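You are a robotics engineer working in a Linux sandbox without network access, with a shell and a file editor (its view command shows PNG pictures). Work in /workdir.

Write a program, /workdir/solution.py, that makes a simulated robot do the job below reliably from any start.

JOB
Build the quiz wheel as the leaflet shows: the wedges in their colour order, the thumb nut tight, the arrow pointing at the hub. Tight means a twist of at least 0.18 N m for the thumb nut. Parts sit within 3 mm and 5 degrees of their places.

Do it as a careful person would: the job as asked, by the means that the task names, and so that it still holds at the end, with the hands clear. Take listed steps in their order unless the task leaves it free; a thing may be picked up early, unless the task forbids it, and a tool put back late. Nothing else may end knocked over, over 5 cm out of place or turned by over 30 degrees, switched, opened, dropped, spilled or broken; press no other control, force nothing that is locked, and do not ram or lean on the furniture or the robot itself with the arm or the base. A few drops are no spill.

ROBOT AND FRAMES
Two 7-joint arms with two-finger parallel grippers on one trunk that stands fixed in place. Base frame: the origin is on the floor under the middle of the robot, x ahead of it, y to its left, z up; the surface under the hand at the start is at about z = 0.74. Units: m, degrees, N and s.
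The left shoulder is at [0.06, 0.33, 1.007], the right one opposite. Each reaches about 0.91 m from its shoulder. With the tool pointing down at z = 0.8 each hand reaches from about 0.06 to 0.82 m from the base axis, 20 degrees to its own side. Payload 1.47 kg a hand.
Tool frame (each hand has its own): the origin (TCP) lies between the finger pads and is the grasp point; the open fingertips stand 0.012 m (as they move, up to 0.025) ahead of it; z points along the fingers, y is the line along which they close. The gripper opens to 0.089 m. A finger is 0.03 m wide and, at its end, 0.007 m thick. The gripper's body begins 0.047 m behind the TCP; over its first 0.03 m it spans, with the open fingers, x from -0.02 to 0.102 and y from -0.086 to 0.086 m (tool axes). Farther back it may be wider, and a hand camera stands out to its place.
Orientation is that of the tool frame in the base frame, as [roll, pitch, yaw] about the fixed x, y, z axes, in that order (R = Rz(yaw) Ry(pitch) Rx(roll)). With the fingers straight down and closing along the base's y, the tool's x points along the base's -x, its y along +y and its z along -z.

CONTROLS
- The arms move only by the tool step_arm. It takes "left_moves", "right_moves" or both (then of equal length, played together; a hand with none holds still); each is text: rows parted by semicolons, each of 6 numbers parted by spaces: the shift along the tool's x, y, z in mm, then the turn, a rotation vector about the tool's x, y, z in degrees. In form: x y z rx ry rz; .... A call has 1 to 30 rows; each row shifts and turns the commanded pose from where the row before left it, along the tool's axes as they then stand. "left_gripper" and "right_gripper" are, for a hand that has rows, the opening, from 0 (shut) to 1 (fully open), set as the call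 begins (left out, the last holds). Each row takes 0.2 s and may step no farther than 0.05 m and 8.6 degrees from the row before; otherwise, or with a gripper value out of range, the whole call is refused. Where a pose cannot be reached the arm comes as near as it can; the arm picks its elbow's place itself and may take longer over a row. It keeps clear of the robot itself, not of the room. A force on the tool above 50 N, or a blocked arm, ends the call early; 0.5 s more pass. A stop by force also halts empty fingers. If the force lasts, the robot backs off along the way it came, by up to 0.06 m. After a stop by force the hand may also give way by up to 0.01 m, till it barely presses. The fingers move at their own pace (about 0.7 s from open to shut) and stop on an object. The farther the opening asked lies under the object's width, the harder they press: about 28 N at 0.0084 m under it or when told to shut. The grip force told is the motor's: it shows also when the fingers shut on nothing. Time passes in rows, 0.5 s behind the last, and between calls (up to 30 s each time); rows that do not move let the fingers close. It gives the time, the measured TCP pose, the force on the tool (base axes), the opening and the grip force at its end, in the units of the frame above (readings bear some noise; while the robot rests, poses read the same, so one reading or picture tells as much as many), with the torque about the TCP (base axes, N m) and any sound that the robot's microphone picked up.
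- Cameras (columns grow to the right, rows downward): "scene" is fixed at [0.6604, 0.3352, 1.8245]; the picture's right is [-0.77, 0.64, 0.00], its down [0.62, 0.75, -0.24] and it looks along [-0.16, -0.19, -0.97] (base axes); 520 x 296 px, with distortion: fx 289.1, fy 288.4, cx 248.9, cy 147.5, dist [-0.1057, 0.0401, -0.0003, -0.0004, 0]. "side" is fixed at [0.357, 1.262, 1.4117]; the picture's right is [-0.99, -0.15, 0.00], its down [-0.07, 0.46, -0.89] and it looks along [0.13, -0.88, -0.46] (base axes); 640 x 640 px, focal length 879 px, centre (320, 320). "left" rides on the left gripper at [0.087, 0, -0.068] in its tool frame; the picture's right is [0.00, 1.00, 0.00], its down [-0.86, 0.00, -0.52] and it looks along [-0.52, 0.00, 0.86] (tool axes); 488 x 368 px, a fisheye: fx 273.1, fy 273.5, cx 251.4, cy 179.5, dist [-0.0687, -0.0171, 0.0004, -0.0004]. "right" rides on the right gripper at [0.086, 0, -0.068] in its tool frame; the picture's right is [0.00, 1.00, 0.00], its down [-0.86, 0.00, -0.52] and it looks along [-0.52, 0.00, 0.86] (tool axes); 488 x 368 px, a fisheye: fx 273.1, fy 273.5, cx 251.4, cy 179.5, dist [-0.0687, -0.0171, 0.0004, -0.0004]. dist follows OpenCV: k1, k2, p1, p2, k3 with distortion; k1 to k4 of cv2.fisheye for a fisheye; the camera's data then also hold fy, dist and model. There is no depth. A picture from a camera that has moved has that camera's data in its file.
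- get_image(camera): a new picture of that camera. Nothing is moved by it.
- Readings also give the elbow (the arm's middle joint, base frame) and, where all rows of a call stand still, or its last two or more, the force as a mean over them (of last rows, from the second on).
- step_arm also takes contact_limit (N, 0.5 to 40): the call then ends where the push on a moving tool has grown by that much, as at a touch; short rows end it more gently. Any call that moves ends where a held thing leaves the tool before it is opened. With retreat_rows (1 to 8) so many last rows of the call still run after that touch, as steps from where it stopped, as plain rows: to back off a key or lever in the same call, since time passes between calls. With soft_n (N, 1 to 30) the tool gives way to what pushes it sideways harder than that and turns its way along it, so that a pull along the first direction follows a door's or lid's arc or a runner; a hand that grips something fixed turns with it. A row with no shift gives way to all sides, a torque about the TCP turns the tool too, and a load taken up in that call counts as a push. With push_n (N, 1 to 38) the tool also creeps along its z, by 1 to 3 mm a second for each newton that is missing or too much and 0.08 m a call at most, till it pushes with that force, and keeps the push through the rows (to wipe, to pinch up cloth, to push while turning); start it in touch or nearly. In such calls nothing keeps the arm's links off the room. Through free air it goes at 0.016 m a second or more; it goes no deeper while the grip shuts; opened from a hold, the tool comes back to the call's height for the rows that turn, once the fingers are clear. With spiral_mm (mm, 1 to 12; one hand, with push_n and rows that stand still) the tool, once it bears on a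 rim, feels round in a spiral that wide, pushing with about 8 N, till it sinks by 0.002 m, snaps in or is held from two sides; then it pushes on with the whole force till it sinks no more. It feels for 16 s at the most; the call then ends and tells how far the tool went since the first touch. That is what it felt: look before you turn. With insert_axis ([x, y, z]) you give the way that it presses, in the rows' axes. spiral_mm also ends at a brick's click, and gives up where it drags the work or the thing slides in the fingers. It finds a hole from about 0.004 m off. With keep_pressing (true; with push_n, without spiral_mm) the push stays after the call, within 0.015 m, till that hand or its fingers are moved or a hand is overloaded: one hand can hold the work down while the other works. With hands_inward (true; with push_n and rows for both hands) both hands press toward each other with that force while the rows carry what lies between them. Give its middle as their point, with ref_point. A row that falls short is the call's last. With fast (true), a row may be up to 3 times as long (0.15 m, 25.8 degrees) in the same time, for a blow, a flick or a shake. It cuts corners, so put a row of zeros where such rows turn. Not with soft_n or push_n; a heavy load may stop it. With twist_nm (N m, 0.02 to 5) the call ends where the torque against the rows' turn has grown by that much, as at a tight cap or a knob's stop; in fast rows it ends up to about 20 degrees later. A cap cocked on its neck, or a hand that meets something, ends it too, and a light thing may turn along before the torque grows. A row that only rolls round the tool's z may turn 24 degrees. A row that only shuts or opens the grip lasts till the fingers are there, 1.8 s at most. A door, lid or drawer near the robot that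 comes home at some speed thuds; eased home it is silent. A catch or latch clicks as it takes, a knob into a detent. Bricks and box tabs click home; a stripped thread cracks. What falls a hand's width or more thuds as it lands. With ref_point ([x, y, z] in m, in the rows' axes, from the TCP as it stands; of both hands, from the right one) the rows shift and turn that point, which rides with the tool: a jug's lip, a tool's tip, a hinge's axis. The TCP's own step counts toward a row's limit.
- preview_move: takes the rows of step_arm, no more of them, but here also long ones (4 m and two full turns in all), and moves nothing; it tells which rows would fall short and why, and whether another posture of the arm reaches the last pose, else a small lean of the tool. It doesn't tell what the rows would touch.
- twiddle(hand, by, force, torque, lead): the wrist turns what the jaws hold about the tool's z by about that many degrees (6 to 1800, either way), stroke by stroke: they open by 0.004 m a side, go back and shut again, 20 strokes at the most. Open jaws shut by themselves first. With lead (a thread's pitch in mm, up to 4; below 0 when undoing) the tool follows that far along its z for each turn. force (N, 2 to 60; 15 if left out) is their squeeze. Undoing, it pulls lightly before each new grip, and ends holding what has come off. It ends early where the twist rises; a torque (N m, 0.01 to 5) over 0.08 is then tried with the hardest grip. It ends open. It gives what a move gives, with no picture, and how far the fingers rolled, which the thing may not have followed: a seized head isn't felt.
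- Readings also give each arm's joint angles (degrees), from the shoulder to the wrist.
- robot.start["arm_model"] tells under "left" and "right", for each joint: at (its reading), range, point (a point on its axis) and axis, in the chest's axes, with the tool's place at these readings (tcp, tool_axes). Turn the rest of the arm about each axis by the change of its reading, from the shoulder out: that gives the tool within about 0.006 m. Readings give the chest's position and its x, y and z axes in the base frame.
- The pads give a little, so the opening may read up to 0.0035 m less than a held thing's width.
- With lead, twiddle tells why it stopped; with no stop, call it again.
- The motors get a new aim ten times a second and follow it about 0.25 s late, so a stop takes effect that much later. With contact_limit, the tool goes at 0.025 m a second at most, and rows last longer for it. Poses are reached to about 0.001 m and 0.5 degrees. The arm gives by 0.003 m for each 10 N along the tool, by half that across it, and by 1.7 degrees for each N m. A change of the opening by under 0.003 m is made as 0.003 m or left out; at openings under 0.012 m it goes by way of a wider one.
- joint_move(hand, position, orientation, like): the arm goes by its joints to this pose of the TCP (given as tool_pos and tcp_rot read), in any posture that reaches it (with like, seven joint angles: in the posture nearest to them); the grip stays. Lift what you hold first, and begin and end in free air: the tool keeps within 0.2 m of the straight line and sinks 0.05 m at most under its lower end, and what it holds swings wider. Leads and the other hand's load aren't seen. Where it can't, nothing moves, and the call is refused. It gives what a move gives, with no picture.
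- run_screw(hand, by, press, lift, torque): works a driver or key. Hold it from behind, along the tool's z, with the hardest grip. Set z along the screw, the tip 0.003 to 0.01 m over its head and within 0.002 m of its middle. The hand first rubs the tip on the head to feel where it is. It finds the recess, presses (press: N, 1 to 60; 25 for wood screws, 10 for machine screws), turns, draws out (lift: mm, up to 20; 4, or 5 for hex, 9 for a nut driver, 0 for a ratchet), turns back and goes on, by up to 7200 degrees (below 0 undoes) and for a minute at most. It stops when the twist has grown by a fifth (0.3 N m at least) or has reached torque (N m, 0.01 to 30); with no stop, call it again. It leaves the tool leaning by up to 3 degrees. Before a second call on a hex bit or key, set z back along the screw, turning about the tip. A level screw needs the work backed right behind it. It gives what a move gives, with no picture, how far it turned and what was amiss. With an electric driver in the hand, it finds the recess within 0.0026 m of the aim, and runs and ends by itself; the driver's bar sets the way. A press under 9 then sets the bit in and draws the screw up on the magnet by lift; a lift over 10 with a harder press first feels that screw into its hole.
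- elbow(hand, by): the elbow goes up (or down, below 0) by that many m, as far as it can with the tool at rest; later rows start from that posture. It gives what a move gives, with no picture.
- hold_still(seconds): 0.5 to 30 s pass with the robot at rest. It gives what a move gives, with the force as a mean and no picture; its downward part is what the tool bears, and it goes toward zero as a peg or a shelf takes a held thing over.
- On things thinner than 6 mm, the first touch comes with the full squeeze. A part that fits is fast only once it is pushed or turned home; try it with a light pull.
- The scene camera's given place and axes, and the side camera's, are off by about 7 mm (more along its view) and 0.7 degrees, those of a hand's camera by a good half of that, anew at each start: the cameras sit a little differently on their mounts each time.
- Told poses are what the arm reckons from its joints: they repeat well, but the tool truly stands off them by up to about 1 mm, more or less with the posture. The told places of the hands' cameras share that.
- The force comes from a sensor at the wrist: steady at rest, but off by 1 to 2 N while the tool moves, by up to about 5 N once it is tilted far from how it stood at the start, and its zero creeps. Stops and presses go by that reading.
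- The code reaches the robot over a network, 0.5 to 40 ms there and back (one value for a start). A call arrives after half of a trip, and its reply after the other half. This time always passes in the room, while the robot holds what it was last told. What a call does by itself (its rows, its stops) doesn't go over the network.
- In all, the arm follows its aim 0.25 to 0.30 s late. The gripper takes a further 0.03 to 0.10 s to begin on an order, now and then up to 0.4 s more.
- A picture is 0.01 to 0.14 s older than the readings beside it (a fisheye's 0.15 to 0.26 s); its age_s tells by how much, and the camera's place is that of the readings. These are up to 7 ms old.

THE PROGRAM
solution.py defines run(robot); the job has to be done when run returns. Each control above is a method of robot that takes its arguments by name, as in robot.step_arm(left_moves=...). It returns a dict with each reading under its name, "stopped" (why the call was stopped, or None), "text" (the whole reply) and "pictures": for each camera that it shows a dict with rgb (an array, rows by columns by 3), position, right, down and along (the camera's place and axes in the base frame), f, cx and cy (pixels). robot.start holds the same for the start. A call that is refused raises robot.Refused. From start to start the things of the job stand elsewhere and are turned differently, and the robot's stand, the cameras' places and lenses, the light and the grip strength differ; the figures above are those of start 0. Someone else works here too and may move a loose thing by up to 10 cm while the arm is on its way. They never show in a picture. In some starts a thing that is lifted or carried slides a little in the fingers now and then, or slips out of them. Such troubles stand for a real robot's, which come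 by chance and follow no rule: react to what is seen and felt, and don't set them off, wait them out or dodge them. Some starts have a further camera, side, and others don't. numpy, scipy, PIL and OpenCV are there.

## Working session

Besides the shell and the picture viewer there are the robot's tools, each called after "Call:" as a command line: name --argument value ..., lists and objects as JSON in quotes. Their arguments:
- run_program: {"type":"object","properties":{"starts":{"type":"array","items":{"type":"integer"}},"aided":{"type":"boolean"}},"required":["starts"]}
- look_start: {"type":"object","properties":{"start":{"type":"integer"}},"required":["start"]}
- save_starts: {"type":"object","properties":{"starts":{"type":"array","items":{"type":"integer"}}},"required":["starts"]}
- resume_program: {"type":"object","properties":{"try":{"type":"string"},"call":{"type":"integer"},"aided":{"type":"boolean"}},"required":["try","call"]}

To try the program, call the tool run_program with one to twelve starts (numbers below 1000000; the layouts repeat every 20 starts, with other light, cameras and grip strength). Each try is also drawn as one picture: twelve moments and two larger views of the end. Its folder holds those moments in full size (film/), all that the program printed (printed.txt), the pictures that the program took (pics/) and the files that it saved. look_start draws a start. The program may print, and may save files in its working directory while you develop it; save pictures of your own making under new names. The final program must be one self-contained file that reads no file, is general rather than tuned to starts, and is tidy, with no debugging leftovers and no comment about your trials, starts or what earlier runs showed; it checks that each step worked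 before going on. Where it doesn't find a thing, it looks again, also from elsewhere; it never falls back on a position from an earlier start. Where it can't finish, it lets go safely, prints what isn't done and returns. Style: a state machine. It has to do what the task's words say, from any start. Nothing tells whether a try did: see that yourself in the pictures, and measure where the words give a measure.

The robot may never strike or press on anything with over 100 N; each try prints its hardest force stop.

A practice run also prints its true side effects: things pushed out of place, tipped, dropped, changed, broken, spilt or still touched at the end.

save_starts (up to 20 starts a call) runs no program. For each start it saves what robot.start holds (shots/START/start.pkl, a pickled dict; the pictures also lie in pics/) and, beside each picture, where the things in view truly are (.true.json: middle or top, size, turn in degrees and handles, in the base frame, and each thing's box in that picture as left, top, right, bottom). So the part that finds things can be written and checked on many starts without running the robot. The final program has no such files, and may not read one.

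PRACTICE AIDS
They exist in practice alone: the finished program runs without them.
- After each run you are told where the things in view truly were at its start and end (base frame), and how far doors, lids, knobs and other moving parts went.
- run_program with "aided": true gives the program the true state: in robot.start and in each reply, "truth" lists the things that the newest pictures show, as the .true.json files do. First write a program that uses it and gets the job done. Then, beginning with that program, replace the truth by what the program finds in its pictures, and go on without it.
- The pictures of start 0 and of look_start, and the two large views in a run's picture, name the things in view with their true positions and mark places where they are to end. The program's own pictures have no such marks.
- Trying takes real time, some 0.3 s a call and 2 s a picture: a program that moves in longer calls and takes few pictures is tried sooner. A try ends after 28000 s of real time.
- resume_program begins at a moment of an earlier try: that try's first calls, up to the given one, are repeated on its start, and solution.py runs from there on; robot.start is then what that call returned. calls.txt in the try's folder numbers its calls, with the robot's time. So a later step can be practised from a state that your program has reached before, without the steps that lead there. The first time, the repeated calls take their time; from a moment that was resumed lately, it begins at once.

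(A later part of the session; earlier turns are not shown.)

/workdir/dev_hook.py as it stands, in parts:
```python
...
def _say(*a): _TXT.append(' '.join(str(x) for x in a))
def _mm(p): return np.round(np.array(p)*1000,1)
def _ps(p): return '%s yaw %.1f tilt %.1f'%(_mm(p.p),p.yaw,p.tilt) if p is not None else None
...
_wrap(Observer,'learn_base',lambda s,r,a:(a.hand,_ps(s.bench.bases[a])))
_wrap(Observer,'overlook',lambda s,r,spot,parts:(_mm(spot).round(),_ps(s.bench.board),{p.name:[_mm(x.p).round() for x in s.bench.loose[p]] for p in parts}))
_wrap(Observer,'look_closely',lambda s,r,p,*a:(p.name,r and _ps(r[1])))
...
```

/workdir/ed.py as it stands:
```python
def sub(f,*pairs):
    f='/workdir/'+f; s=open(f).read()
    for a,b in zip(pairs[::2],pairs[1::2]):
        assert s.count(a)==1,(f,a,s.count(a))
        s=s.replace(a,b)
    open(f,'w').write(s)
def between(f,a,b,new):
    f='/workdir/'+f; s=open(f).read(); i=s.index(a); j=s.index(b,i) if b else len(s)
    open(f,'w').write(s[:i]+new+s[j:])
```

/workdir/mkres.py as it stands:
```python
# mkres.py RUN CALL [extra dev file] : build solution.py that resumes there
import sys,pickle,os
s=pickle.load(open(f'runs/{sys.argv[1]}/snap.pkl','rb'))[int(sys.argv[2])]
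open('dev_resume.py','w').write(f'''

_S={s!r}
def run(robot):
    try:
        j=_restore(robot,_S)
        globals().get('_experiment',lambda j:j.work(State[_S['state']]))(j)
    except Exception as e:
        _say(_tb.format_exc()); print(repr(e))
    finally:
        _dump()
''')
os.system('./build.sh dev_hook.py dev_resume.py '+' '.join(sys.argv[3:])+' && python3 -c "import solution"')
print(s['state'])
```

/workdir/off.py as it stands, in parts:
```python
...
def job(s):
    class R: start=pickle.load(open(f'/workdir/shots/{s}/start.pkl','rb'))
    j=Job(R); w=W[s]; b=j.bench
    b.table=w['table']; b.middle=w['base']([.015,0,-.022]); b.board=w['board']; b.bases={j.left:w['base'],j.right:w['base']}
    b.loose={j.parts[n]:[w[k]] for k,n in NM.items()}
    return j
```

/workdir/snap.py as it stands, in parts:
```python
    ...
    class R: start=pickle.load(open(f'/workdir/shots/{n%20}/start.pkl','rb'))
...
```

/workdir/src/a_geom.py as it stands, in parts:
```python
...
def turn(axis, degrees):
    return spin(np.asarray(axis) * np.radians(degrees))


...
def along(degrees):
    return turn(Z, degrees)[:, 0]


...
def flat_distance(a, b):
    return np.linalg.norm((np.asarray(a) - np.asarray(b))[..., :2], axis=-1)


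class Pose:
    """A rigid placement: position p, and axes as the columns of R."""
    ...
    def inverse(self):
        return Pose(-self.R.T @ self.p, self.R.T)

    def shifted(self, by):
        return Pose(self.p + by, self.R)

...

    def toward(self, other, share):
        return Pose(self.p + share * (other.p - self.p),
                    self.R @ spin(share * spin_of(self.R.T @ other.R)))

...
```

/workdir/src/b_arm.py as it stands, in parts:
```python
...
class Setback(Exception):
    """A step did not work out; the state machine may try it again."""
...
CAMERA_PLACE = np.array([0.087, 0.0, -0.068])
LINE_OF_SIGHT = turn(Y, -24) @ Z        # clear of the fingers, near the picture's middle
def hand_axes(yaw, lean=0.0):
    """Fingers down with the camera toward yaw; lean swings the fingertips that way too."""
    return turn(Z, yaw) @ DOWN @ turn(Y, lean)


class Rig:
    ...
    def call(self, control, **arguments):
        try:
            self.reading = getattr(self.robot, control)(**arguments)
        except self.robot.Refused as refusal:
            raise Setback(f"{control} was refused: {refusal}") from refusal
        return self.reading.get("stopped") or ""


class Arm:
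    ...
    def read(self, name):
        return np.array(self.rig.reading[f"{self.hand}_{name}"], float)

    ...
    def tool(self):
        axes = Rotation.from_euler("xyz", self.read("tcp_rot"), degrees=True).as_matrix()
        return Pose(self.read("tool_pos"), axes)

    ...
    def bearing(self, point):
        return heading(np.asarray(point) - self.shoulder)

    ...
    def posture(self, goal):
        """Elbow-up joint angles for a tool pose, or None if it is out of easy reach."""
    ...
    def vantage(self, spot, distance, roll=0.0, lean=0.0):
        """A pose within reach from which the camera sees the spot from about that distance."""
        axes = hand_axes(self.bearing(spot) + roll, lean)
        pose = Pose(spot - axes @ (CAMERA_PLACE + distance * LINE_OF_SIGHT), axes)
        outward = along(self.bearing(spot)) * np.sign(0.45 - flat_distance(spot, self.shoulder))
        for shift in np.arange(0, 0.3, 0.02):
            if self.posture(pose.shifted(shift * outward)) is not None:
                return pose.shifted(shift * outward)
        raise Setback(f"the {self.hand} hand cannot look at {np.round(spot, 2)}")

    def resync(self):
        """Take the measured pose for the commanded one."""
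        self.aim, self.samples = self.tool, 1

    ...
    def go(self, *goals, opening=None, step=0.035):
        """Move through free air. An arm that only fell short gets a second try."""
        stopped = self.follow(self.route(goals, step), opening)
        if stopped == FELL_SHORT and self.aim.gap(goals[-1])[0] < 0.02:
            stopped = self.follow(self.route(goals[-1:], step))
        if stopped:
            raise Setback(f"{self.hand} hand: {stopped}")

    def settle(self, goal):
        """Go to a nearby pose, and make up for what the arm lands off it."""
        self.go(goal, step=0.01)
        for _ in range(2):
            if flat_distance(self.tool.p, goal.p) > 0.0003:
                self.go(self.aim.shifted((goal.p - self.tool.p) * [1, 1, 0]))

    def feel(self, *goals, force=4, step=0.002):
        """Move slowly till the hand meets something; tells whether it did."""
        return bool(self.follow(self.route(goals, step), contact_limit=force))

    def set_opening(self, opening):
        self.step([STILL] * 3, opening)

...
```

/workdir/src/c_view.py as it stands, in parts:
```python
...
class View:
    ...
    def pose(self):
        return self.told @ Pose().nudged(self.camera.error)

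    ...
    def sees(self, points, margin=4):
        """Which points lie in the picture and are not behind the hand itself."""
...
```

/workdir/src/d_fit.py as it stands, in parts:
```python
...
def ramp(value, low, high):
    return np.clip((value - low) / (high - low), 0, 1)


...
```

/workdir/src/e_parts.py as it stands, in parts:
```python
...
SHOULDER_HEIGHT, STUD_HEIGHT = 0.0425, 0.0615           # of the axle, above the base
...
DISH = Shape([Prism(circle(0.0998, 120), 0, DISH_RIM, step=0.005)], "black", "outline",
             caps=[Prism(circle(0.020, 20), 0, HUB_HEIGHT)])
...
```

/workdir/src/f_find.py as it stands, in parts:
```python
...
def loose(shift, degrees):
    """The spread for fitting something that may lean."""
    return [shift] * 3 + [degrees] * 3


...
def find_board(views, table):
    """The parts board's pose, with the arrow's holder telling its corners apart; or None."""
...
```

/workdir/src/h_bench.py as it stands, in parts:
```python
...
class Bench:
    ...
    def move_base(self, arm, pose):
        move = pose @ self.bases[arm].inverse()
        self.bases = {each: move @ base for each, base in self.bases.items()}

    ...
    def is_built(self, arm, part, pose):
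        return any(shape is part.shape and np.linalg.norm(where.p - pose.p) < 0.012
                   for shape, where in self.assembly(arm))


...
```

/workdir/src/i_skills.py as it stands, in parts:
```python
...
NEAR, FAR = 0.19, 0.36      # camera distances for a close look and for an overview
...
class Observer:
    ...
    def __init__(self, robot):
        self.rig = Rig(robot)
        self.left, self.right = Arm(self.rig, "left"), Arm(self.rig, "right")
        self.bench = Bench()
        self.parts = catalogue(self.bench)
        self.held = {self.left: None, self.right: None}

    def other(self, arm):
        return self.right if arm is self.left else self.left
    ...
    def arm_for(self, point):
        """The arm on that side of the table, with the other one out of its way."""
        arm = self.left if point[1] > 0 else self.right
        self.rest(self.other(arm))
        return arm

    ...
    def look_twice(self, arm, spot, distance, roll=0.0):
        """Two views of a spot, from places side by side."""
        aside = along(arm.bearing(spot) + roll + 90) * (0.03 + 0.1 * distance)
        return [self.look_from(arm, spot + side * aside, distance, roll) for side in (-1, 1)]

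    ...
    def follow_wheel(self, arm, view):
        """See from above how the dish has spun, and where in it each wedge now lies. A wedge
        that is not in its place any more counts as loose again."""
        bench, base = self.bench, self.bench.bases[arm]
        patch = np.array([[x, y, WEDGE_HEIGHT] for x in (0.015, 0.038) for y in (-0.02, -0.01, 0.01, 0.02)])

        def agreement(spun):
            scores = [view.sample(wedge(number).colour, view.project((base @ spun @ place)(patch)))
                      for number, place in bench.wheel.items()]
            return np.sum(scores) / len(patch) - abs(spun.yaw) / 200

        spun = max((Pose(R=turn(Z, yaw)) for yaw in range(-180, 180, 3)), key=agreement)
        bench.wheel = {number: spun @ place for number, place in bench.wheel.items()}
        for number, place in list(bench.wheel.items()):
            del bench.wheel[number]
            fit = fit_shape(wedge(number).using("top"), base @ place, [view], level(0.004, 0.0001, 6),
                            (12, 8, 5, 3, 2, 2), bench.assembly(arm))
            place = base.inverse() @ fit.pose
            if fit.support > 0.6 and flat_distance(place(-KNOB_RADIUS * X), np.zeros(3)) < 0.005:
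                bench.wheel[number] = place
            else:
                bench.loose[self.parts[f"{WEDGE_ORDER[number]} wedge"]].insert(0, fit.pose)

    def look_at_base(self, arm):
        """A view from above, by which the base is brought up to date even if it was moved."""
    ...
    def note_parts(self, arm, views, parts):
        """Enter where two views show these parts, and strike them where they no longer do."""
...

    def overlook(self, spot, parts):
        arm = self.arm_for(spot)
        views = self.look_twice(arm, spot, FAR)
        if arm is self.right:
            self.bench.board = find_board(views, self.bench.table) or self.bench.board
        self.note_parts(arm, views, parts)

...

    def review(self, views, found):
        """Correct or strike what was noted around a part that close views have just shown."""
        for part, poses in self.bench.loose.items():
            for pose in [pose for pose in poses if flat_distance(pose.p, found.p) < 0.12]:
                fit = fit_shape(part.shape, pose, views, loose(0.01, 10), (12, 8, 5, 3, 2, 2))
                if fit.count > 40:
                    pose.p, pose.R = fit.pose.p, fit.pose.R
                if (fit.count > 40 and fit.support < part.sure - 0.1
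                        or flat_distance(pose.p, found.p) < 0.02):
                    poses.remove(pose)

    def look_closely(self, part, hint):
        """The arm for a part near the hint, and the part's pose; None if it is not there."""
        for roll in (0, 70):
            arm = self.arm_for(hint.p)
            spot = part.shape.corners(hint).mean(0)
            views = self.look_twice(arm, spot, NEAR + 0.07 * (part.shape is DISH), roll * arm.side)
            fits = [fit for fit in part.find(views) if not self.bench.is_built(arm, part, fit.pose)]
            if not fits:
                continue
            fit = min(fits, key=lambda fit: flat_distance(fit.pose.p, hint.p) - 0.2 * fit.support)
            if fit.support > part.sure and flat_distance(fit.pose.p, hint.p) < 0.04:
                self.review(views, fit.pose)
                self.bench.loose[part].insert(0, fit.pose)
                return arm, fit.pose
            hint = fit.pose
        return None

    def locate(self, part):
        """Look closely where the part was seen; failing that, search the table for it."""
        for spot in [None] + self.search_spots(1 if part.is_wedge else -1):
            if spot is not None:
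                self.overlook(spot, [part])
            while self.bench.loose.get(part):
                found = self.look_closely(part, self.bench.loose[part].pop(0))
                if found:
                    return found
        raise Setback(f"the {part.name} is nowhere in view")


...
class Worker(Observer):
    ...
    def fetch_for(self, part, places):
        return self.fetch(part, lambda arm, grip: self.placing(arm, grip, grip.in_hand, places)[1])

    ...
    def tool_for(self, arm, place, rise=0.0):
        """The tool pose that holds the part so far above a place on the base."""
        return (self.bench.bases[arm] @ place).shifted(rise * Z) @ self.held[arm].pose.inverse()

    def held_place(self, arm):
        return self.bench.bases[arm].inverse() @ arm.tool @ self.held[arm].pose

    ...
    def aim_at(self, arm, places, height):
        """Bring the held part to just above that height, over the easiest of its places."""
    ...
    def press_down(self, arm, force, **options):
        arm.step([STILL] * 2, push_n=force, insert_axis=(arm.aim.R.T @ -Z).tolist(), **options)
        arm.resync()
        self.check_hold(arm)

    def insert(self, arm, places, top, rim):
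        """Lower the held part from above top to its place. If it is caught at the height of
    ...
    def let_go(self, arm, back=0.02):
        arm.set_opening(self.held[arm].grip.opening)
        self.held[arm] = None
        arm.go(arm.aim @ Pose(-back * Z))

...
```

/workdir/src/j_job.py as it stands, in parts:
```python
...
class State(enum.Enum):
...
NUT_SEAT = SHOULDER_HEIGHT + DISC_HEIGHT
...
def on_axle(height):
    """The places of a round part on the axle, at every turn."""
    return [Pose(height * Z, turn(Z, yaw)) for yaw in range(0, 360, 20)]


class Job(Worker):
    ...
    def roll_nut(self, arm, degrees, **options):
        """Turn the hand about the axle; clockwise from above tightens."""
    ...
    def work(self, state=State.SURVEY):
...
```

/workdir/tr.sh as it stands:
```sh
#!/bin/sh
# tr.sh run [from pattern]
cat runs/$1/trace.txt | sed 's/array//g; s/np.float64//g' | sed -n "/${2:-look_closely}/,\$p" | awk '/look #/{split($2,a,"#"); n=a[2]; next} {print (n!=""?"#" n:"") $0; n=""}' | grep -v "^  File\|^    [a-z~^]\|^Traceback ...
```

View /workdir/v/a.png

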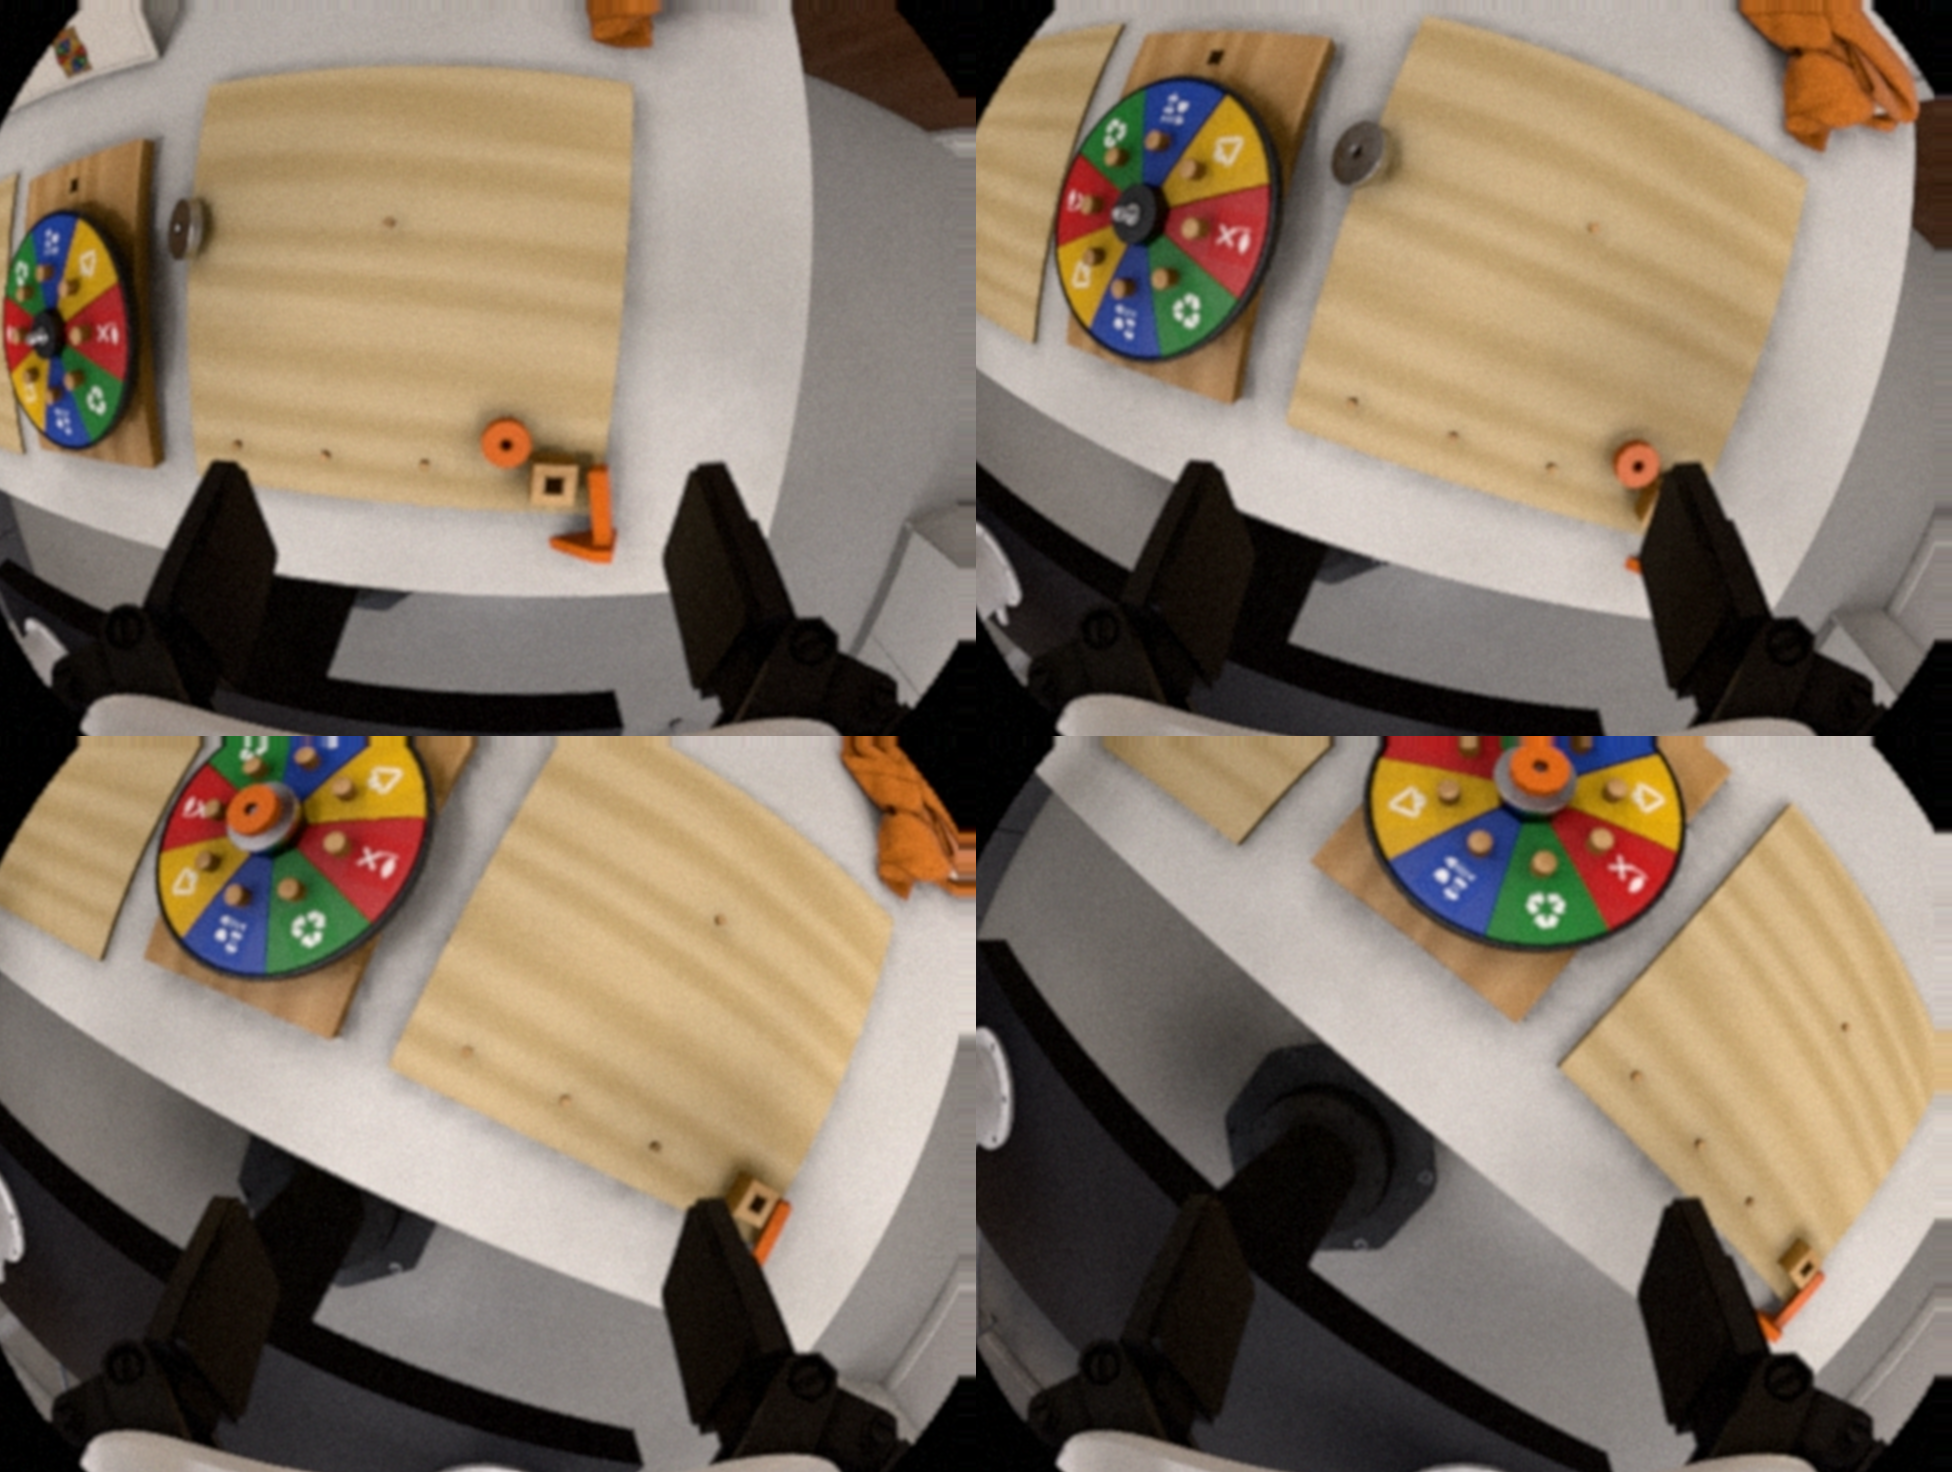

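```bash
cd /workdir && cat > e.py <<'EOF'
exec(open('ed.py').read())
sub('src/a_geom.py','''    def toward(self, other, share):''','''    def levelled(self):
        return Pose(self.p, turn(Z, self.yaw))

    def toward(self, other, share):''')
sub('src/h_bench.py','{each: move @ base for','{each: (move @ base).levelled() for')
sub('src/i_skills.py','place = base.inverse() @ fit.pose\n','place = (base.inverse() @ fit.pose).levelled()\n')
sub('src/b_arm.py','''        axes = hand_axes(self.bearing(spot) + roll, lean)
''','''        inward = 30 * ramp(flat_distance(spot, self.shoulder), 0.40, 0.18)
        axes = turn(along(self.bearing(spot) + 90), inward) @ hand_axes(self.bearing(spot) + roll, lean)
''')
between('src/i_skills.py','    def overlook(self','    def review(','''    def overlook(self, spot, parts, roll=0.0):
        arm = self.arm_for(spot)
        views = self.look_twice(arm, spot, FAR, roll * arm.side)
        if arm is self.right:
            self.bench.board = find_board(views, self.bench.table) or self.bench.board
        self.note_parts(arm, views, parts)

    def search_spots(self, side):
        """Places to look over, beginning beside the base on the given side."""
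        offsets = [(-0.06, 0.29), (-0.10, 0.12), (-0.12, 0.44), (0.08, 0.42), (0.08, 0.1), (-0.06, -0.2)]
        return [self.bench.middle + [dx, side * dy, 0] for dx, dy in offsets]

''')
between('src/i_skills.py','    def look_closely(self','    def locate(','''    def look_closely(self, part, hint):
        """The arm for a part near the hint, and the part's pose; None if it is not there.
        The hand looks again till the whole part shows clearly."""
        misses = 0
        for roll in (0, 60, 0, -60):
            spot = part.shape.corners(hint).mean(0)
            spot[2] = np.clip(spot[2], self.bench.table + 0.015, self.bench.table + 0.06)
            arm = self.arm_for(spot)
            views = self.look_twice(arm, spot, NEAR + 0.07 * (part.shape is DISH), roll * arm.side)
            fits = [fit for fit in part.find(views) if not self.bench.is_built(arm, part, fit.pose)]
            misses += not fits
            if misses == 2:
                break
            if fits:
                fit = min(fits, key=lambda fit: flat_distance(fit.pose.p, hint.p) - 0.2 * fit.support)
                corners, hint = part.shape.corners(fit.pose), fit.pose
                if (fit.support > part.sure and flat_distance(corners.mean(0), spot) < 0.04
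                        and all(view.sees(corners).mean() > 0.85 for view in views)):
                    self.review(views, fit.pose)
                    self.bench.loose[part].insert(0, fit.pose)
                    return arm, fit.pose
        return None

''')
sub('src/i_skills.py','''        for spot in [None] + self.search_spots(1 if part.is_wedge else -1):
            if spot is not None:
                self.overlook(spot, [part])
''','''        roll = next(self.search_rolls)
        for spot in [None] + self.search_spots(1 if part.is_wedge else -1):
            if spot is not None:
                self.overlook(spot, [part], roll)
''','''        self.held = {self.left: None, self.right: None}
''','''        self.held = {self.left: None, self.right: None}
        self.search_rolls = itertools.cycle((0, 45, -45))
''')
sub('dev_hook.py',"lambda s,r,spot,parts:(","lambda s,r,spot,parts,*a:(")
EOF
python3 e.py; cat > t23.py <<'EOF'
exec(open('snap.py').read())
j=job(12); a=j.right
for r in (0.16,0.2,0.25,0.3,0.4,0.6,0.72):
  for d in (NEAR,FAR):
    out=[]
    for roll in (0,60,-60):
        spot=np.r_[a.shoulder[:2]+[r,0],0.755]
        try:
            p=a.vantage(spot,d,roll,20); q=a.posture(p); los=p.R@LINE_OF_SIGHT; e=p(CAMERA_PLACE)
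            out.append('r%.2f z%.2f off%.2f j4 %.0f j6 %.0f'%(flat_distance(p.p,a.shoulder),p.p[2],np.linalg.norm(e+d*los-spot),q[3],q[5]))
        except Setback: out.append('--')
    print(r,d,out)
EOF
python3 t23.py
cat > dev_x.py <<'EOF'

def _truth(j,name):
    r=j.rig.robot.get_image(camera='right'); _N[0]+=1
    _say('      truth',[(t['name'][:9],t['centre'],t['yaw'],t['tilt']) for t in r['truth'] if any(n in t['name'] for n in name)])
def _experiment(j):
    part=j.parts['nut']
    arm=j.fetch_for(part,on_axle(STUD_HEIGHT))
    place=j.aim_at(arm,on_axle(STUD_HEIGHT),STUD_HEIGHT)
    _say('axle',_mm(j.bench.bases[arm].p),'tool',_ps(arm.tool)); _truth(j,['nut','base'])
    arm.feel(j.tool_for(arm,place,-0.006),force=3,step=0.001); _say(_ps(j.held_place(arm))); _truth(j,['nut','base'])
    j.press_down(arm,4); _say(_ps(j.held_place(arm))); _truth(j,['nut','base'])
    for k in range(3):
        j.roll_nut(arm,40,push_n=4); _truth(j,['nut','base'])
    arm.feel(arm.aim.shifted(0.004*Z),force=4,step=0.001); _truth(j,['nut','base'])
    arm.set_opening(0.042); _truth(j,['nut','base'])
    top=j.bench.bases[arm](0*Z); g=Pose([*top[:2],arm.tool.p[2]],hand_axes(arm.bearing(top))); arm.go(g); arm.settle(g); _say('tool',_ps(arm.tool))
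    for k in range(8):
        s=j.rig.call('twiddle',hand='right',by=480,lead=1.25,torque=0.28); _say(j.rig.reading['text'][:200].replace('\n',' / ')) if k==0 else 0; _truth(j,['nut','base'])
        if s: break
    arm.resync(); arm.set_opening(0)
    for k in range(2):
        j.roll_nut(arm,24,twist_nm=0.3); _truth(j,['nut','base'])
    j.bench.built[part]=Pose(NUT_SEAT*Z); j.let_go(arm); j.look_at_base(arm)
    j.bench.loose[j.parts['arrow']]=[]
    j.work(State.ARROW)
EOF
python3 mkres.py 015_start0 518 dev_x.py
```

```text
0.16 0.19 ['r0.17 z0.86 off0.00 j4 173 j6 68', 'r0.19 z0.85 off0.00 j4 160 j6 69', 'r0.19 z0.85 off0.00 j4 160 j6 68']
0.16 0.36 ['r0.26 z1.00 off0.00 j4 140 j6 84', 'r0.28 z0.99 off0.00 j4 131 j6 92', 'r0.28 z0.99 off0.00 j4 131 j6 91']
0.2 0.19 ['r0.20 z0.86 off0.00 j4 170 j6 61', 'r0.23 z0.85 off0.00 j4 156 j6 65', 'r0.23 z0.85 off0.00 j4 156 j6 65']
0.2 0.36 ['r0.29 z1.01 off0.00 j4 137 j6 80', 'r0.31 z1.00 off0.00 j4 127 j6 90', 'r0.31 z1.00 off0.00 j4 127 j6 89']
0.25 0.19 ['r0.24 z0.86 off0.00 j4 169 j6 51', 'r0.27 z0.85 off0.00 j4 154 j6 59', 'r0.27 z0.85 off0.00 j4 155 j6 59']
0.25 0.36 ['r0.31 z1.02 off0.00 j4 138 j6 75', 'r0.33 z1.01 off0.00 j4 127 j6 85', 'r0.33 z1.01 off0.00 j4 127 j6 85']
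0.3 0.19 ['r0.28 z0.86 off0.00 j4 169 j6 40', 'r0.30 z0.85 off0.00 j4 153 j6 53', 'r0.30 z0.85 off0.00 j4 153 j6 52']
0.3 0.36 ['r0.33 z1.02 off0.00 j4 141 j6 68', 'r0.35 z1.02 off0.00 j4 129 j6 79', 'r0.35 z1.02 off0.00 j4 129 j6 79']
0.4 0.19 ['r0.51 z0.85 off0.16 j4 136 j6 16', 'r0.38 z0.85 off0.00 j4 150 j6 37', 'r0.38 z0.85 off0.00 j4 150 j6 37']
0.4 0.36 ['r0.37 z1.02 off0.00 j4 148 j6 50', 'r0.38 z1.02 off0.00 j4 134 j6 65', 'r0.38 z1.02 off0.00 j4 134 j6 65']
0.6 0.19 ['r0.55 z0.85 off0.00 j4 127 j6 18', 'r0.58 z0.85 off0.00 j4 108 j6 43', 'r0.58 z0.85 off0.00 j4 108 j6 44']
0.6 0.36 ['r0.57 z1.02 off0.00 j4 112 j6 46', 'r0.58 z1.02 off0.00 j4 93 j6 66', 'r0.58 z1.02 off0.00 j4 93 j6 67']
0.72 0.19 ['r0.67 z0.85 off0.00 j4 96 j6 30', 'r0.70 z0.85 off0.00 j4 71 j6 56', 'r0.70 z0.85 off0.00 j4 70 j6 57']
0.72 0.36 ['r0.69 z1.02 off0.00 j4 79 j6 54', 'r0.70 z1.02 off0.00 j4 43 j6 82', 'r0.70 z1.02 off0.00 j4 43 j6 83']
1888 solution.py
NUT
```

```bash
cd /workdir && cat > e.py <<'EOF'
exec(open('ed.py').read())
between('src/b_arm.py','    def vantage(self','        raise Setback(f"the {self.hand} hand cannot look','''    def vantage(self, spot, distance, roll=0.0, lean=0.0):
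        """A pose from which the camera sees the spot from that distance. The hand tilts in
        toward the shoulder or out as it must, to stay within reach."""
        bearing, inward = self.bearing(spot), 30 * ramp(flat_distance(spot, self.shoulder), 0.40, 0.18)
        for tilt in sorted(range(-40, 41, 5), key=abs):
            axes = turn(along(bearing + 90), inward + tilt) @ hand_axes(bearing + roll, lean)
            pose = Pose(spot - axes @ (CAMERA_PLACE + distance * LINE_OF_SIGHT), axes)
            if self.posture(pose) is not None:
                return pose
''')
EOF
python3 e.py; sed -i 's/for r in (0.16.*/for r in (0.35,0.4,0.5,0.78,0.85):/' t23.py; python3 t23.py; python3 mkres.py 015_start0 518 dev_x.py
```

```text
0.35 0.19 ['r0.32 z0.86 off0.00 j4 168 j6 27', 'r0.34 z0.85 off0.00 j4 152 j6 45', 'r0.34 z0.85 off0.00 j4 152 j6 45']
0.35 0.36 ['r0.35 z1.02 off0.00 j4 144 j6 60', 'r0.37 z1.02 off0.00 j4 131 j6 73', 'r0.37 z1.02 off0.00 j4 131 j6 72']
0.4 0.19 ['r0.36 z0.85 off0.00 j4 161 j6 22', 'r0.38 z0.85 off0.00 j4 150 j6 37', 'r0.38 z0.85 off0.00 j4 150 j6 37']
0.4 0.36 ['r0.37 z1.02 off0.00 j4 148 j6 50', 'r0.38 z1.02 off0.00 j4 134 j6 65', 'r0.38 z1.02 off0.00 j4 134 j6 65']
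0.5 0.19 ['r0.46 z0.85 off0.00 j4 142 j6 22', 'r0.48 z0.85 off0.00 j4 130 j6 39', 'r0.48 z0.85 off0.00 j4 130 j6 39']
0.5 0.36 ['r0.47 z1.02 off0.00 j4 132 j6 45', 'r0.48 z1.02 off0.00 j4 116 j6 63', 'r0.48 z1.02 off0.00 j4 116 j6 63']
0.78 0.19 ['r0.73 z0.85 off0.00 j4 76 j6 38', 'r0.75 z0.85 off0.00 j4 55 j6 57', 'r0.75 z0.85 off0.00 j4 54 j6 57']
0.78 0.36 ['r0.75 z1.02 off0.00 j4 51 j6 65', 'r0.72 z1.01 off0.00 j4 64 j6 62', 'r0.72 z1.01 off0.00 j4 64 j6 63']
0.85 0.19 ['r0.80 z0.85 off0.00 j4 55 j6 41', 'r0.80 z0.84 off0.00 j4 41 j6 50', 'r0.80 z0.84 off0.00 j4 40 j6 51']
0.85 0.36 ['r0.77 z1.01 off0.00 j4 64 j6 46', 'r0.77 z1.01 off0.00 j4 51 j6 60', 'r0.77 z1.01 off0.00 j4 50 j6 61']
1888 solution.py
NUT
```

Call:
resume_program --try "015_start0" --call 518 --aided true

```text
start 0: the program ran to its end; ended at 1171 s after 123 calls; force stops 0; side effects: none; picture: runs/016_start0/film.png
truly, at the start (base frame, m): quiz wheel base middle [0.564, 0.043, 0.782], turned -88.0 degrees; bearing collar middle [0.557, -0.099, 0.758], turned -115.0 degrees; wheel dish middle [0.62, -0.241, 0.767], turned 89.0 degrees; blue wedge middle [0.657, 0.338, 0.761], turned -92.0 degrees; yellow wedge middle [0.685, 0.195, 0.761], turned 22.0 degrees; red wedge middle [0.461, 0.238, 0.761], turned -98.0 degrees; green wedge middle [0.461, 0.338, 0.761], turned -84.0 degrees; blue wedge middle [0.559, 0.338, 0.761], turned -99.0 degrees; yellow wedge middle [0.559, 0.238, 0.761], turned -93.0 degrees; red wedge middle [0.606, 0.499, 0.76], turned -64.0 degrees; green wedge middle [0.453, 0.481, 0.761], turned 46.0 degrees; hub disc middle [0.621, -0.087, 0.756], turned -79.0 degrees; arrow pointer middle [0.431, -0.375, 0.755], turned -56.0 degrees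; thumb nut middle [0.483, -0.321, 0.76], turned -40.0 degrees; wheel parts board middle [0.58, -0.24, 0.758], turned -91.0 degrees; wedge board middle [0.56, 0.338, 0.744], turned -90.0 degrees
truly, at the end (base frame, m): quiz wheel base middle [0.564, 0.043, 0.782], turned -88.0 degrees; wheel dish middle [0.55, 0.042, 0.789], turned 111.0 degrees; blue wedge middle [0.492, 0.04, 0.792], turned 91.0 degrees; yellow wedge middle [0.591, 0.002, 0.792], turned -135.0 degrees; red wedge middle [0.55, -0.016, 0.792], turned -179.0 degrees; green wedge middle [0.59, 0.084, 0.792], turned -44.0 degrees; blue wedge middle [0.607, 0.044, 0.792], turned -89.0 degrees; yellow wedge middle [0.508, 0.081, 0.792], turned 48.0 degrees; red wedge middle [0.548, 0.099, 0.792], turned 2.0 degrees; green wedge middle [0.51, 0.0, 0.792], turned 136.0 degrees; hub disc middle [0.55, 0.042, 0.81], turned 46.0 degrees; arrow pointer middle [0.653, 0.046, 0.781], turned -88.0 degrees; thumb nut middle [0.549, 0.042, 0.822], turned -135.0 degrees; wedge board middle [0.56, 0.338, 0.744], turned -90.0 degrees; wheel parts board middle [0.58, -0.24, 0.758], turned -91.0 degrees
```

```bash
cd /workdir; ./tr.sh 016_start0 "look_closely" 330 | head -90
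```

```text
  look_closely call 529 cpu 1.3 ('nut', '[ 483.4 -321.7  752.4] yaw 1.2 tilt 2.1')
  plan_grip call 529 cpu 0.2 ('round', 'cost 0.0 lean 2 roll 45 open 46')
#2   fit take nut sup 0.92 n83 moved [ 0.1  0.5 -0.3] [ 0.7 -0.9  0. ]
   call 535 step_arm right {'contact_limit': 4} ->  [ 484.3 -320.1  782.4] F [-0.8, 0.2, 0.0] T [-0.03, -0.13, 0.02] w 0.0452 t 852.3
  take call 536 cpu 0.1 ('nut', 0.032, ([-0.8,  0. ,  0.8]))
#3   fit measure_held nut sup 0.81 n81 moved [-0.6 -0.7 -0.7] [ 0.4 -1.5 -0.5]
  measure_held call 540 cpu 0.0 (([-1.8,  0. ,  1.5]), ([-0.8,  1.3,  0.5]), 0.032)
   fit follow_base group2 sup 0.86 n189 moved [ 0.2  0.4 -0. ] [ 0.  0. -0.]
axle [550.   43.1 762.4] tool [552.1  43.8 859.7] yaw 47.5 tilt 178.5
      truth [('quiz whee', [0.564, 0.043, 0.782], -88.0, 0), ('thumb nut', [0.551, 0.043, 0.838], -39.0, 1)]
   call 545 step_arm right {'contact_limit': 3} -> row 9 (right): touch [552.2  44.1 853.3] F [-1.0, 0.1, 0.3] T [0.01, -0.17, 0.02] w 0.032 t 864.7
[ 0.2 -0.5 59.9] yaw -0.0 tilt 0.1
      truth [('quiz whee', [0.564, 0.043, 0.782], -88.0, 0), ('thumb nut', [0.551, 0.043, 0.832], -39.0, 1)]
   call 547 step_arm right {'push_n': 4} ->  [552.5  44.4 853.3] F [-2.3, -0.8, 4.5] T [-0.04, -0.11, 0.02] w 0.032 t 865.7
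[ 0.5 -0.2 59.9] yaw -0.0 tilt 0.1
      truth [('quiz whee', [0.564, 0.043, 0.782], -88.0, 0), ('thumb nut', [0.551, 0.043, 0.831], -39.0, 1)]
   call 549 step_arm right {'ref_point': [-0.002075981308047592, -0.000491497379587591, 0.0], 'push_n': 4} ->  [553.1  43.1 853.1] F [-0.7, 0.2, 4.0] T [0.0, -0.11, 0.01] w 0.032 t 867.3
      truth [('quiz whee', [0.564, 0.043, 0.782], -88.0, 0), ('thumb nut', [0.552, 0.043, 0.831], -78.0, 2)]
   call 551 step_arm right {'ref_point': [-0.0023865307399173474, -0.00031661009056151504, 0.0], 'push_n': 4} ->  [551.8  41.3 851.6] F [-1.3, -0.7, 2.5] T [-0.01, -0.13, 0.02] w 0.0311 t 868.9
      truth [('quiz whee', [0.565, 0.043, 0.782], -88.0, 0), ('thumb nut', [0.55, 0.042, 0.83], -110.0, 0)]
   call 553 step_arm right {'ref_point': [-0.0020451709571054355, -0.0010459139930045769, 0.0], 'push_n': 4} ->  [550.4  40.3 851.4] F [-2.4, -2.3, 3.8] T [0.04, -0.31, 0.05] w 0.0311 t 870.5
      truth [('quiz whee', [0.565, 0.043, 0.782], -88.0, 0), ('thumb nut', [0.55, 0.042, 0.83], -150.0, 0)]
   call 555 step_arm right {'contact_limit': 4} -> row 6 (right): touch [550.3  40.3 851.5] F [0.0, -0.4, 0.1] T [0.01, -0.18, 0.0] w 0.0311 t 872.3
      truth [('quiz whee', [0.565, 0.043, 0.782], -88.0, 0), ('thumb nut', [0.55, 0.042, 0.83], -150.0, 0)]
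      truth [('quiz whee', [0.565, 0.043, 0.782], -88.0, 0), ('thumb nut', [0.55, 0.042, 0.83], -150.0, 0)]
tool [549.9  43.2 851.5] yaw 37.3 tilt 180.0
   call 561 twiddle right {'by': 480, 'lead': 1.25, 'torque': 0.28} ->  [549.4  42.6 849.7] F [-0.9, 0.4, -0.1] T [-0.04, -0.14, 0.02] w 0.0475 t 908.8
      text: fingers rolled: 480.0 / strokes: 4
time_s: 908.8 / left_tool_pos: [0.3504, 0.4404, 1.0006] / left_tcp_rot: [179.9, 0.0, 20.9] / left_force: [0.2, 0.3, 0.0] / left_mean force: [0.34, 0.25, 0.18] / left_ft_torque: [-0.05, 0.03, 0.0] / left_grip_widt
      truth [('quiz whee', [0.564, 0.043, 0.782], -88.0, 0), ('thumb nut', [0.549, 0.042, 0.828], 90.0, 0)]
   call 563 twiddle right {'by': 480, 'lead': 1.25, 'torque': 0.28} ->  [549.8  42.3 848.5] F [-1.0, 0.2, -0.2] T [-0.02, -0.15, 0.02] w 0.0475 t 947.0
      text: fingers rolled: 480.0 / strokes: 4
      truth [('quiz whee', [0.565, 0.043, 0.782], -88.0, 0), ('thumb nut', [0.55, 0.042, 0.826], -31.0, 0)]
   call 565 twiddle right {'by': 480, 'lead': 1.25, 'torque': 0.28} ->  [549.4  42.  847.2] F [-0.9, -0.1, -0.4] T [0.02, -0.14, 0.02] w 0.0475 t 977.4
      text: fingers rolled: 480.0 / strokes: 4
      truth [('quiz whee', [0.564, 0.043, 0.782], -88.0, 0), ('thumb nut', [0.549, 0.042, 0.825], -153.0, 0)]
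   call 567 twiddle right {'by': 480, 'lead': 1.25, 'torque': 0.28} ->  [549.5  41.7 845.7] F [-0.9, 0.0, -0.6] T [0.02, -0.13, 0.01] w 0.0472 t 1015.9
      text: fingers rolled: 480.0 / strokes: 4
      truth [('quiz whee', [0.564, 0.043, 0.782], -88.0, 0), ('thumb nut', [0.549, 0.042, 0.823], 84.0, 0)]
   call 569 twiddle right {'by': 480, 'lead': 1.25, 'torque': 0.28} -> the twist at the wrist rose to the torque asked for [549.   42.6 845.2] F [-1.2, 0.0, -0.6] T [0.01, -0.18, 0.02] w 0.0472 t 1040.7
      text: fingers rolled: 190.0 / strokes: 3
      truth [('quiz whee', [0.564, 0.043, 0.782], -88.0, 0), ('thumb nut', [0.549, 0.042, 0.822], -132.0, 0)]
   call 572 step_arm right {'ref_point': [0.000611494263819623, -0.0009567728247163454, 0.0], 'twist_nm': 0.3} -> row 2 (right): the torque grew by the amount asked [549.6  41.8 845.4] F [-0.2, 0.1, -0.6] T [-0.09, -0.07, -0.3] w 0.0308 t 1043.2
      truth [('quiz whee', [0.564, 0.043, 0.782], -88.0, 0), ('thumb nut', [0.549, 0.042, 0.822], -134.0, 0)]
   call 574 step_arm right {'ref_point': [-0.00042839806916988854, -0.0009044501479449907, 0.0], 'twist_nm': 0.3} -> row 2 (right): the torque grew by the amount asked [548.6  42.9 845.6] F [-0.6, 1.5, -0.6] T [0.02, -0.09, -0.11] w 0.0311 t 1044.1
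      truth [('quiz whee', [0.564, 0.043, 0.782], -88.0, 0), ('thumb nut', [0.549, 0.042, 0.822], -135.0, 0)]
  let_go nut [-2.4  2.1 52.2] yaw -108.7 tilt 0.6 F [-0.6  1.5 -0.6] call 575
#4   fit follow_base group2 sup 0.92 n264 moved [ 0.1 -0.3  0. ] [0.  0.  0.1]
  follow_wheel call 580 cpu 0.7 {0: '-1.2/0.5', 1: '-1.6/2.4', 2: '-0.0/0.6', 3: '0.2/-1.3', 4: '-0.4/-0.3', 5: '-1.5/0.6', 6: '-1.4/-0.2', 7: '-1.2/-0.3'}
STATE ARROW call 580 t 1051.2
#6  overlook call 586 cpu 5.1 (([ 504., -246.,  740.]), '[ 580.4 -240.   751.7] yaw -1.1 tilt 0.0', {'arrow': [([ 470., -382.,  769.]), ([537.,  97., 790.]), ([557.,  -6., 862.])]})
#8  look_closely call 595 cpu 3.0 ('arrow', '[ 469.7 -382.5  765.7] yaw 98.8 tilt 98.9')
  plan_grip call 595 cpu 5.8 ('post', 'cost 2.5 lean 49 roll 27 open 26')
#9   fit take arrow sup 0.78 n105 moved [-1.7  0.4  0. ] [ 0.3 -0.6 -0.2]
   call 601 step_arm right {'contact_limit': 4} ->  [ 448.6 -403.3  776.1] F [-1.0, -0.4, -0.5] T [0.1, -0.11, -0.1] w 0.0256 t 1097.9
  take call 602 cpu 0.1 ('arrow', 0.0148, ([0.4, 0. , 0.2]))
#10   fit measure_held arrow sup 0.88 n21 moved [-0.3  0.1 -0.1] [ 0.  -0.1  0. ]
  measure_held call 606 cpu 0.0 (([0.4, 0.3, 0.4]), ([ 0.1, -0. , -0.1]), 0.0124)
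#11   fit pass_over arrow sup 0.84 n107 moved [ 0.6 -2.8 -1.8] [-0.2 -2.4 -3.6]
#12   fit take arrow sup 0.89 n107 moved [ 0.1  1.2 -0. ] [ 0.4 -0.3 -0.6]
   call 613 step_arm left {'contact_limit': 4} ->  [ 422.4 -101.   920. ] F [1.8, -2.4, 3.5] T [0.61, 0.21, -0.16] w 0.0416 t 1117.5
  take call 614 cpu 0.1 ('arrow', 0.0281, ([-1.4,  0. ,  1.5]))
  let_go arrow [-137.  -194.6   98.8] yaw 87.6 tilt 45.1 F [ 1.5 -1.1 -1.6] call 614
   call 618 joint_move right {} ->  [ 349.8 -440.2 1000. ] F [-1.2, -0.4, -0.4] T [0.08, -0.19, 0.01] w 0.0265 t 1129.6
#13   fit measure_held arrow sup 0.84 n126 moved [-1.5  1.  -0.2] [ 0.2  1.3 -0.8]
  measure_held call 622 cpu 0.0 (([-2.9, -1.1,  1.7]), ([ 0.2, -1.3,  0.8]), 0.0281)
   fit follow_base group2 sup 0.92 n183 moved [-1.9  0.5 -0. ] [-0.  0. -0.]
   call 626 step_arm left {'contact_limit': 5} ->  [674.   46.8 827.4] F [-3.7, 0.2, 2.8] T [0.03, 0.3, -0.01] w 0.0281 t 1144.7
   call 627 step_arm left {'push_n': 15} ->  [675.3  46.5 827.1] F [-6.6, 1.6, 11.5] T [0.07, 0.36, 0.01] w 0.0281 t 1145.7
  let_go arrow [122.5   0.1 -18.3] yaw -179.9 tilt 0.3 F [-6.6  1.6 11.5] call 627
#14   fit follow_base group2 sup 0.90 n226 moved [-0.1 -1.2 -0. ] [-0.   0.  -0.1]
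  follow_wheel call 634 cpu 0.8 {0: '-1.2/0.3', 1: '-0.2/1.4', 2: '-0.2/1.1', 3: '-0.0/0.4', 4: '-0.1/-0.4', 5: '-1.1/0.4', 6: '-1.0/-0.5', 7: '-0.9/-0.8'}
   call 636 step_arm left {'contact_limit': 4} -> row 15 (left): touch [674.1  46.4 845. ] F [0.2, 0.1, 0.9] T [-0.02, 0.01, 0.0] w 0.0 t 1160.0
   call 637 step_arm left {'push_n': 25} ->  [675.4  46.4 844.9] F [-3.8, 1.6, 16.4] T [0.16, 0.31, 0.03] w 0.0 t 1161.0
  feel_top call 637 cpu 0.0 -0.2
STATE CHECK call 637 t 1161.0
   call 641 joint_move left {} ->  [350.5 439.9 999.9] F [0.2, -0.5, 0.4] T [0.07, 0.02, 0.01] w 0.0 t 1170.8
```

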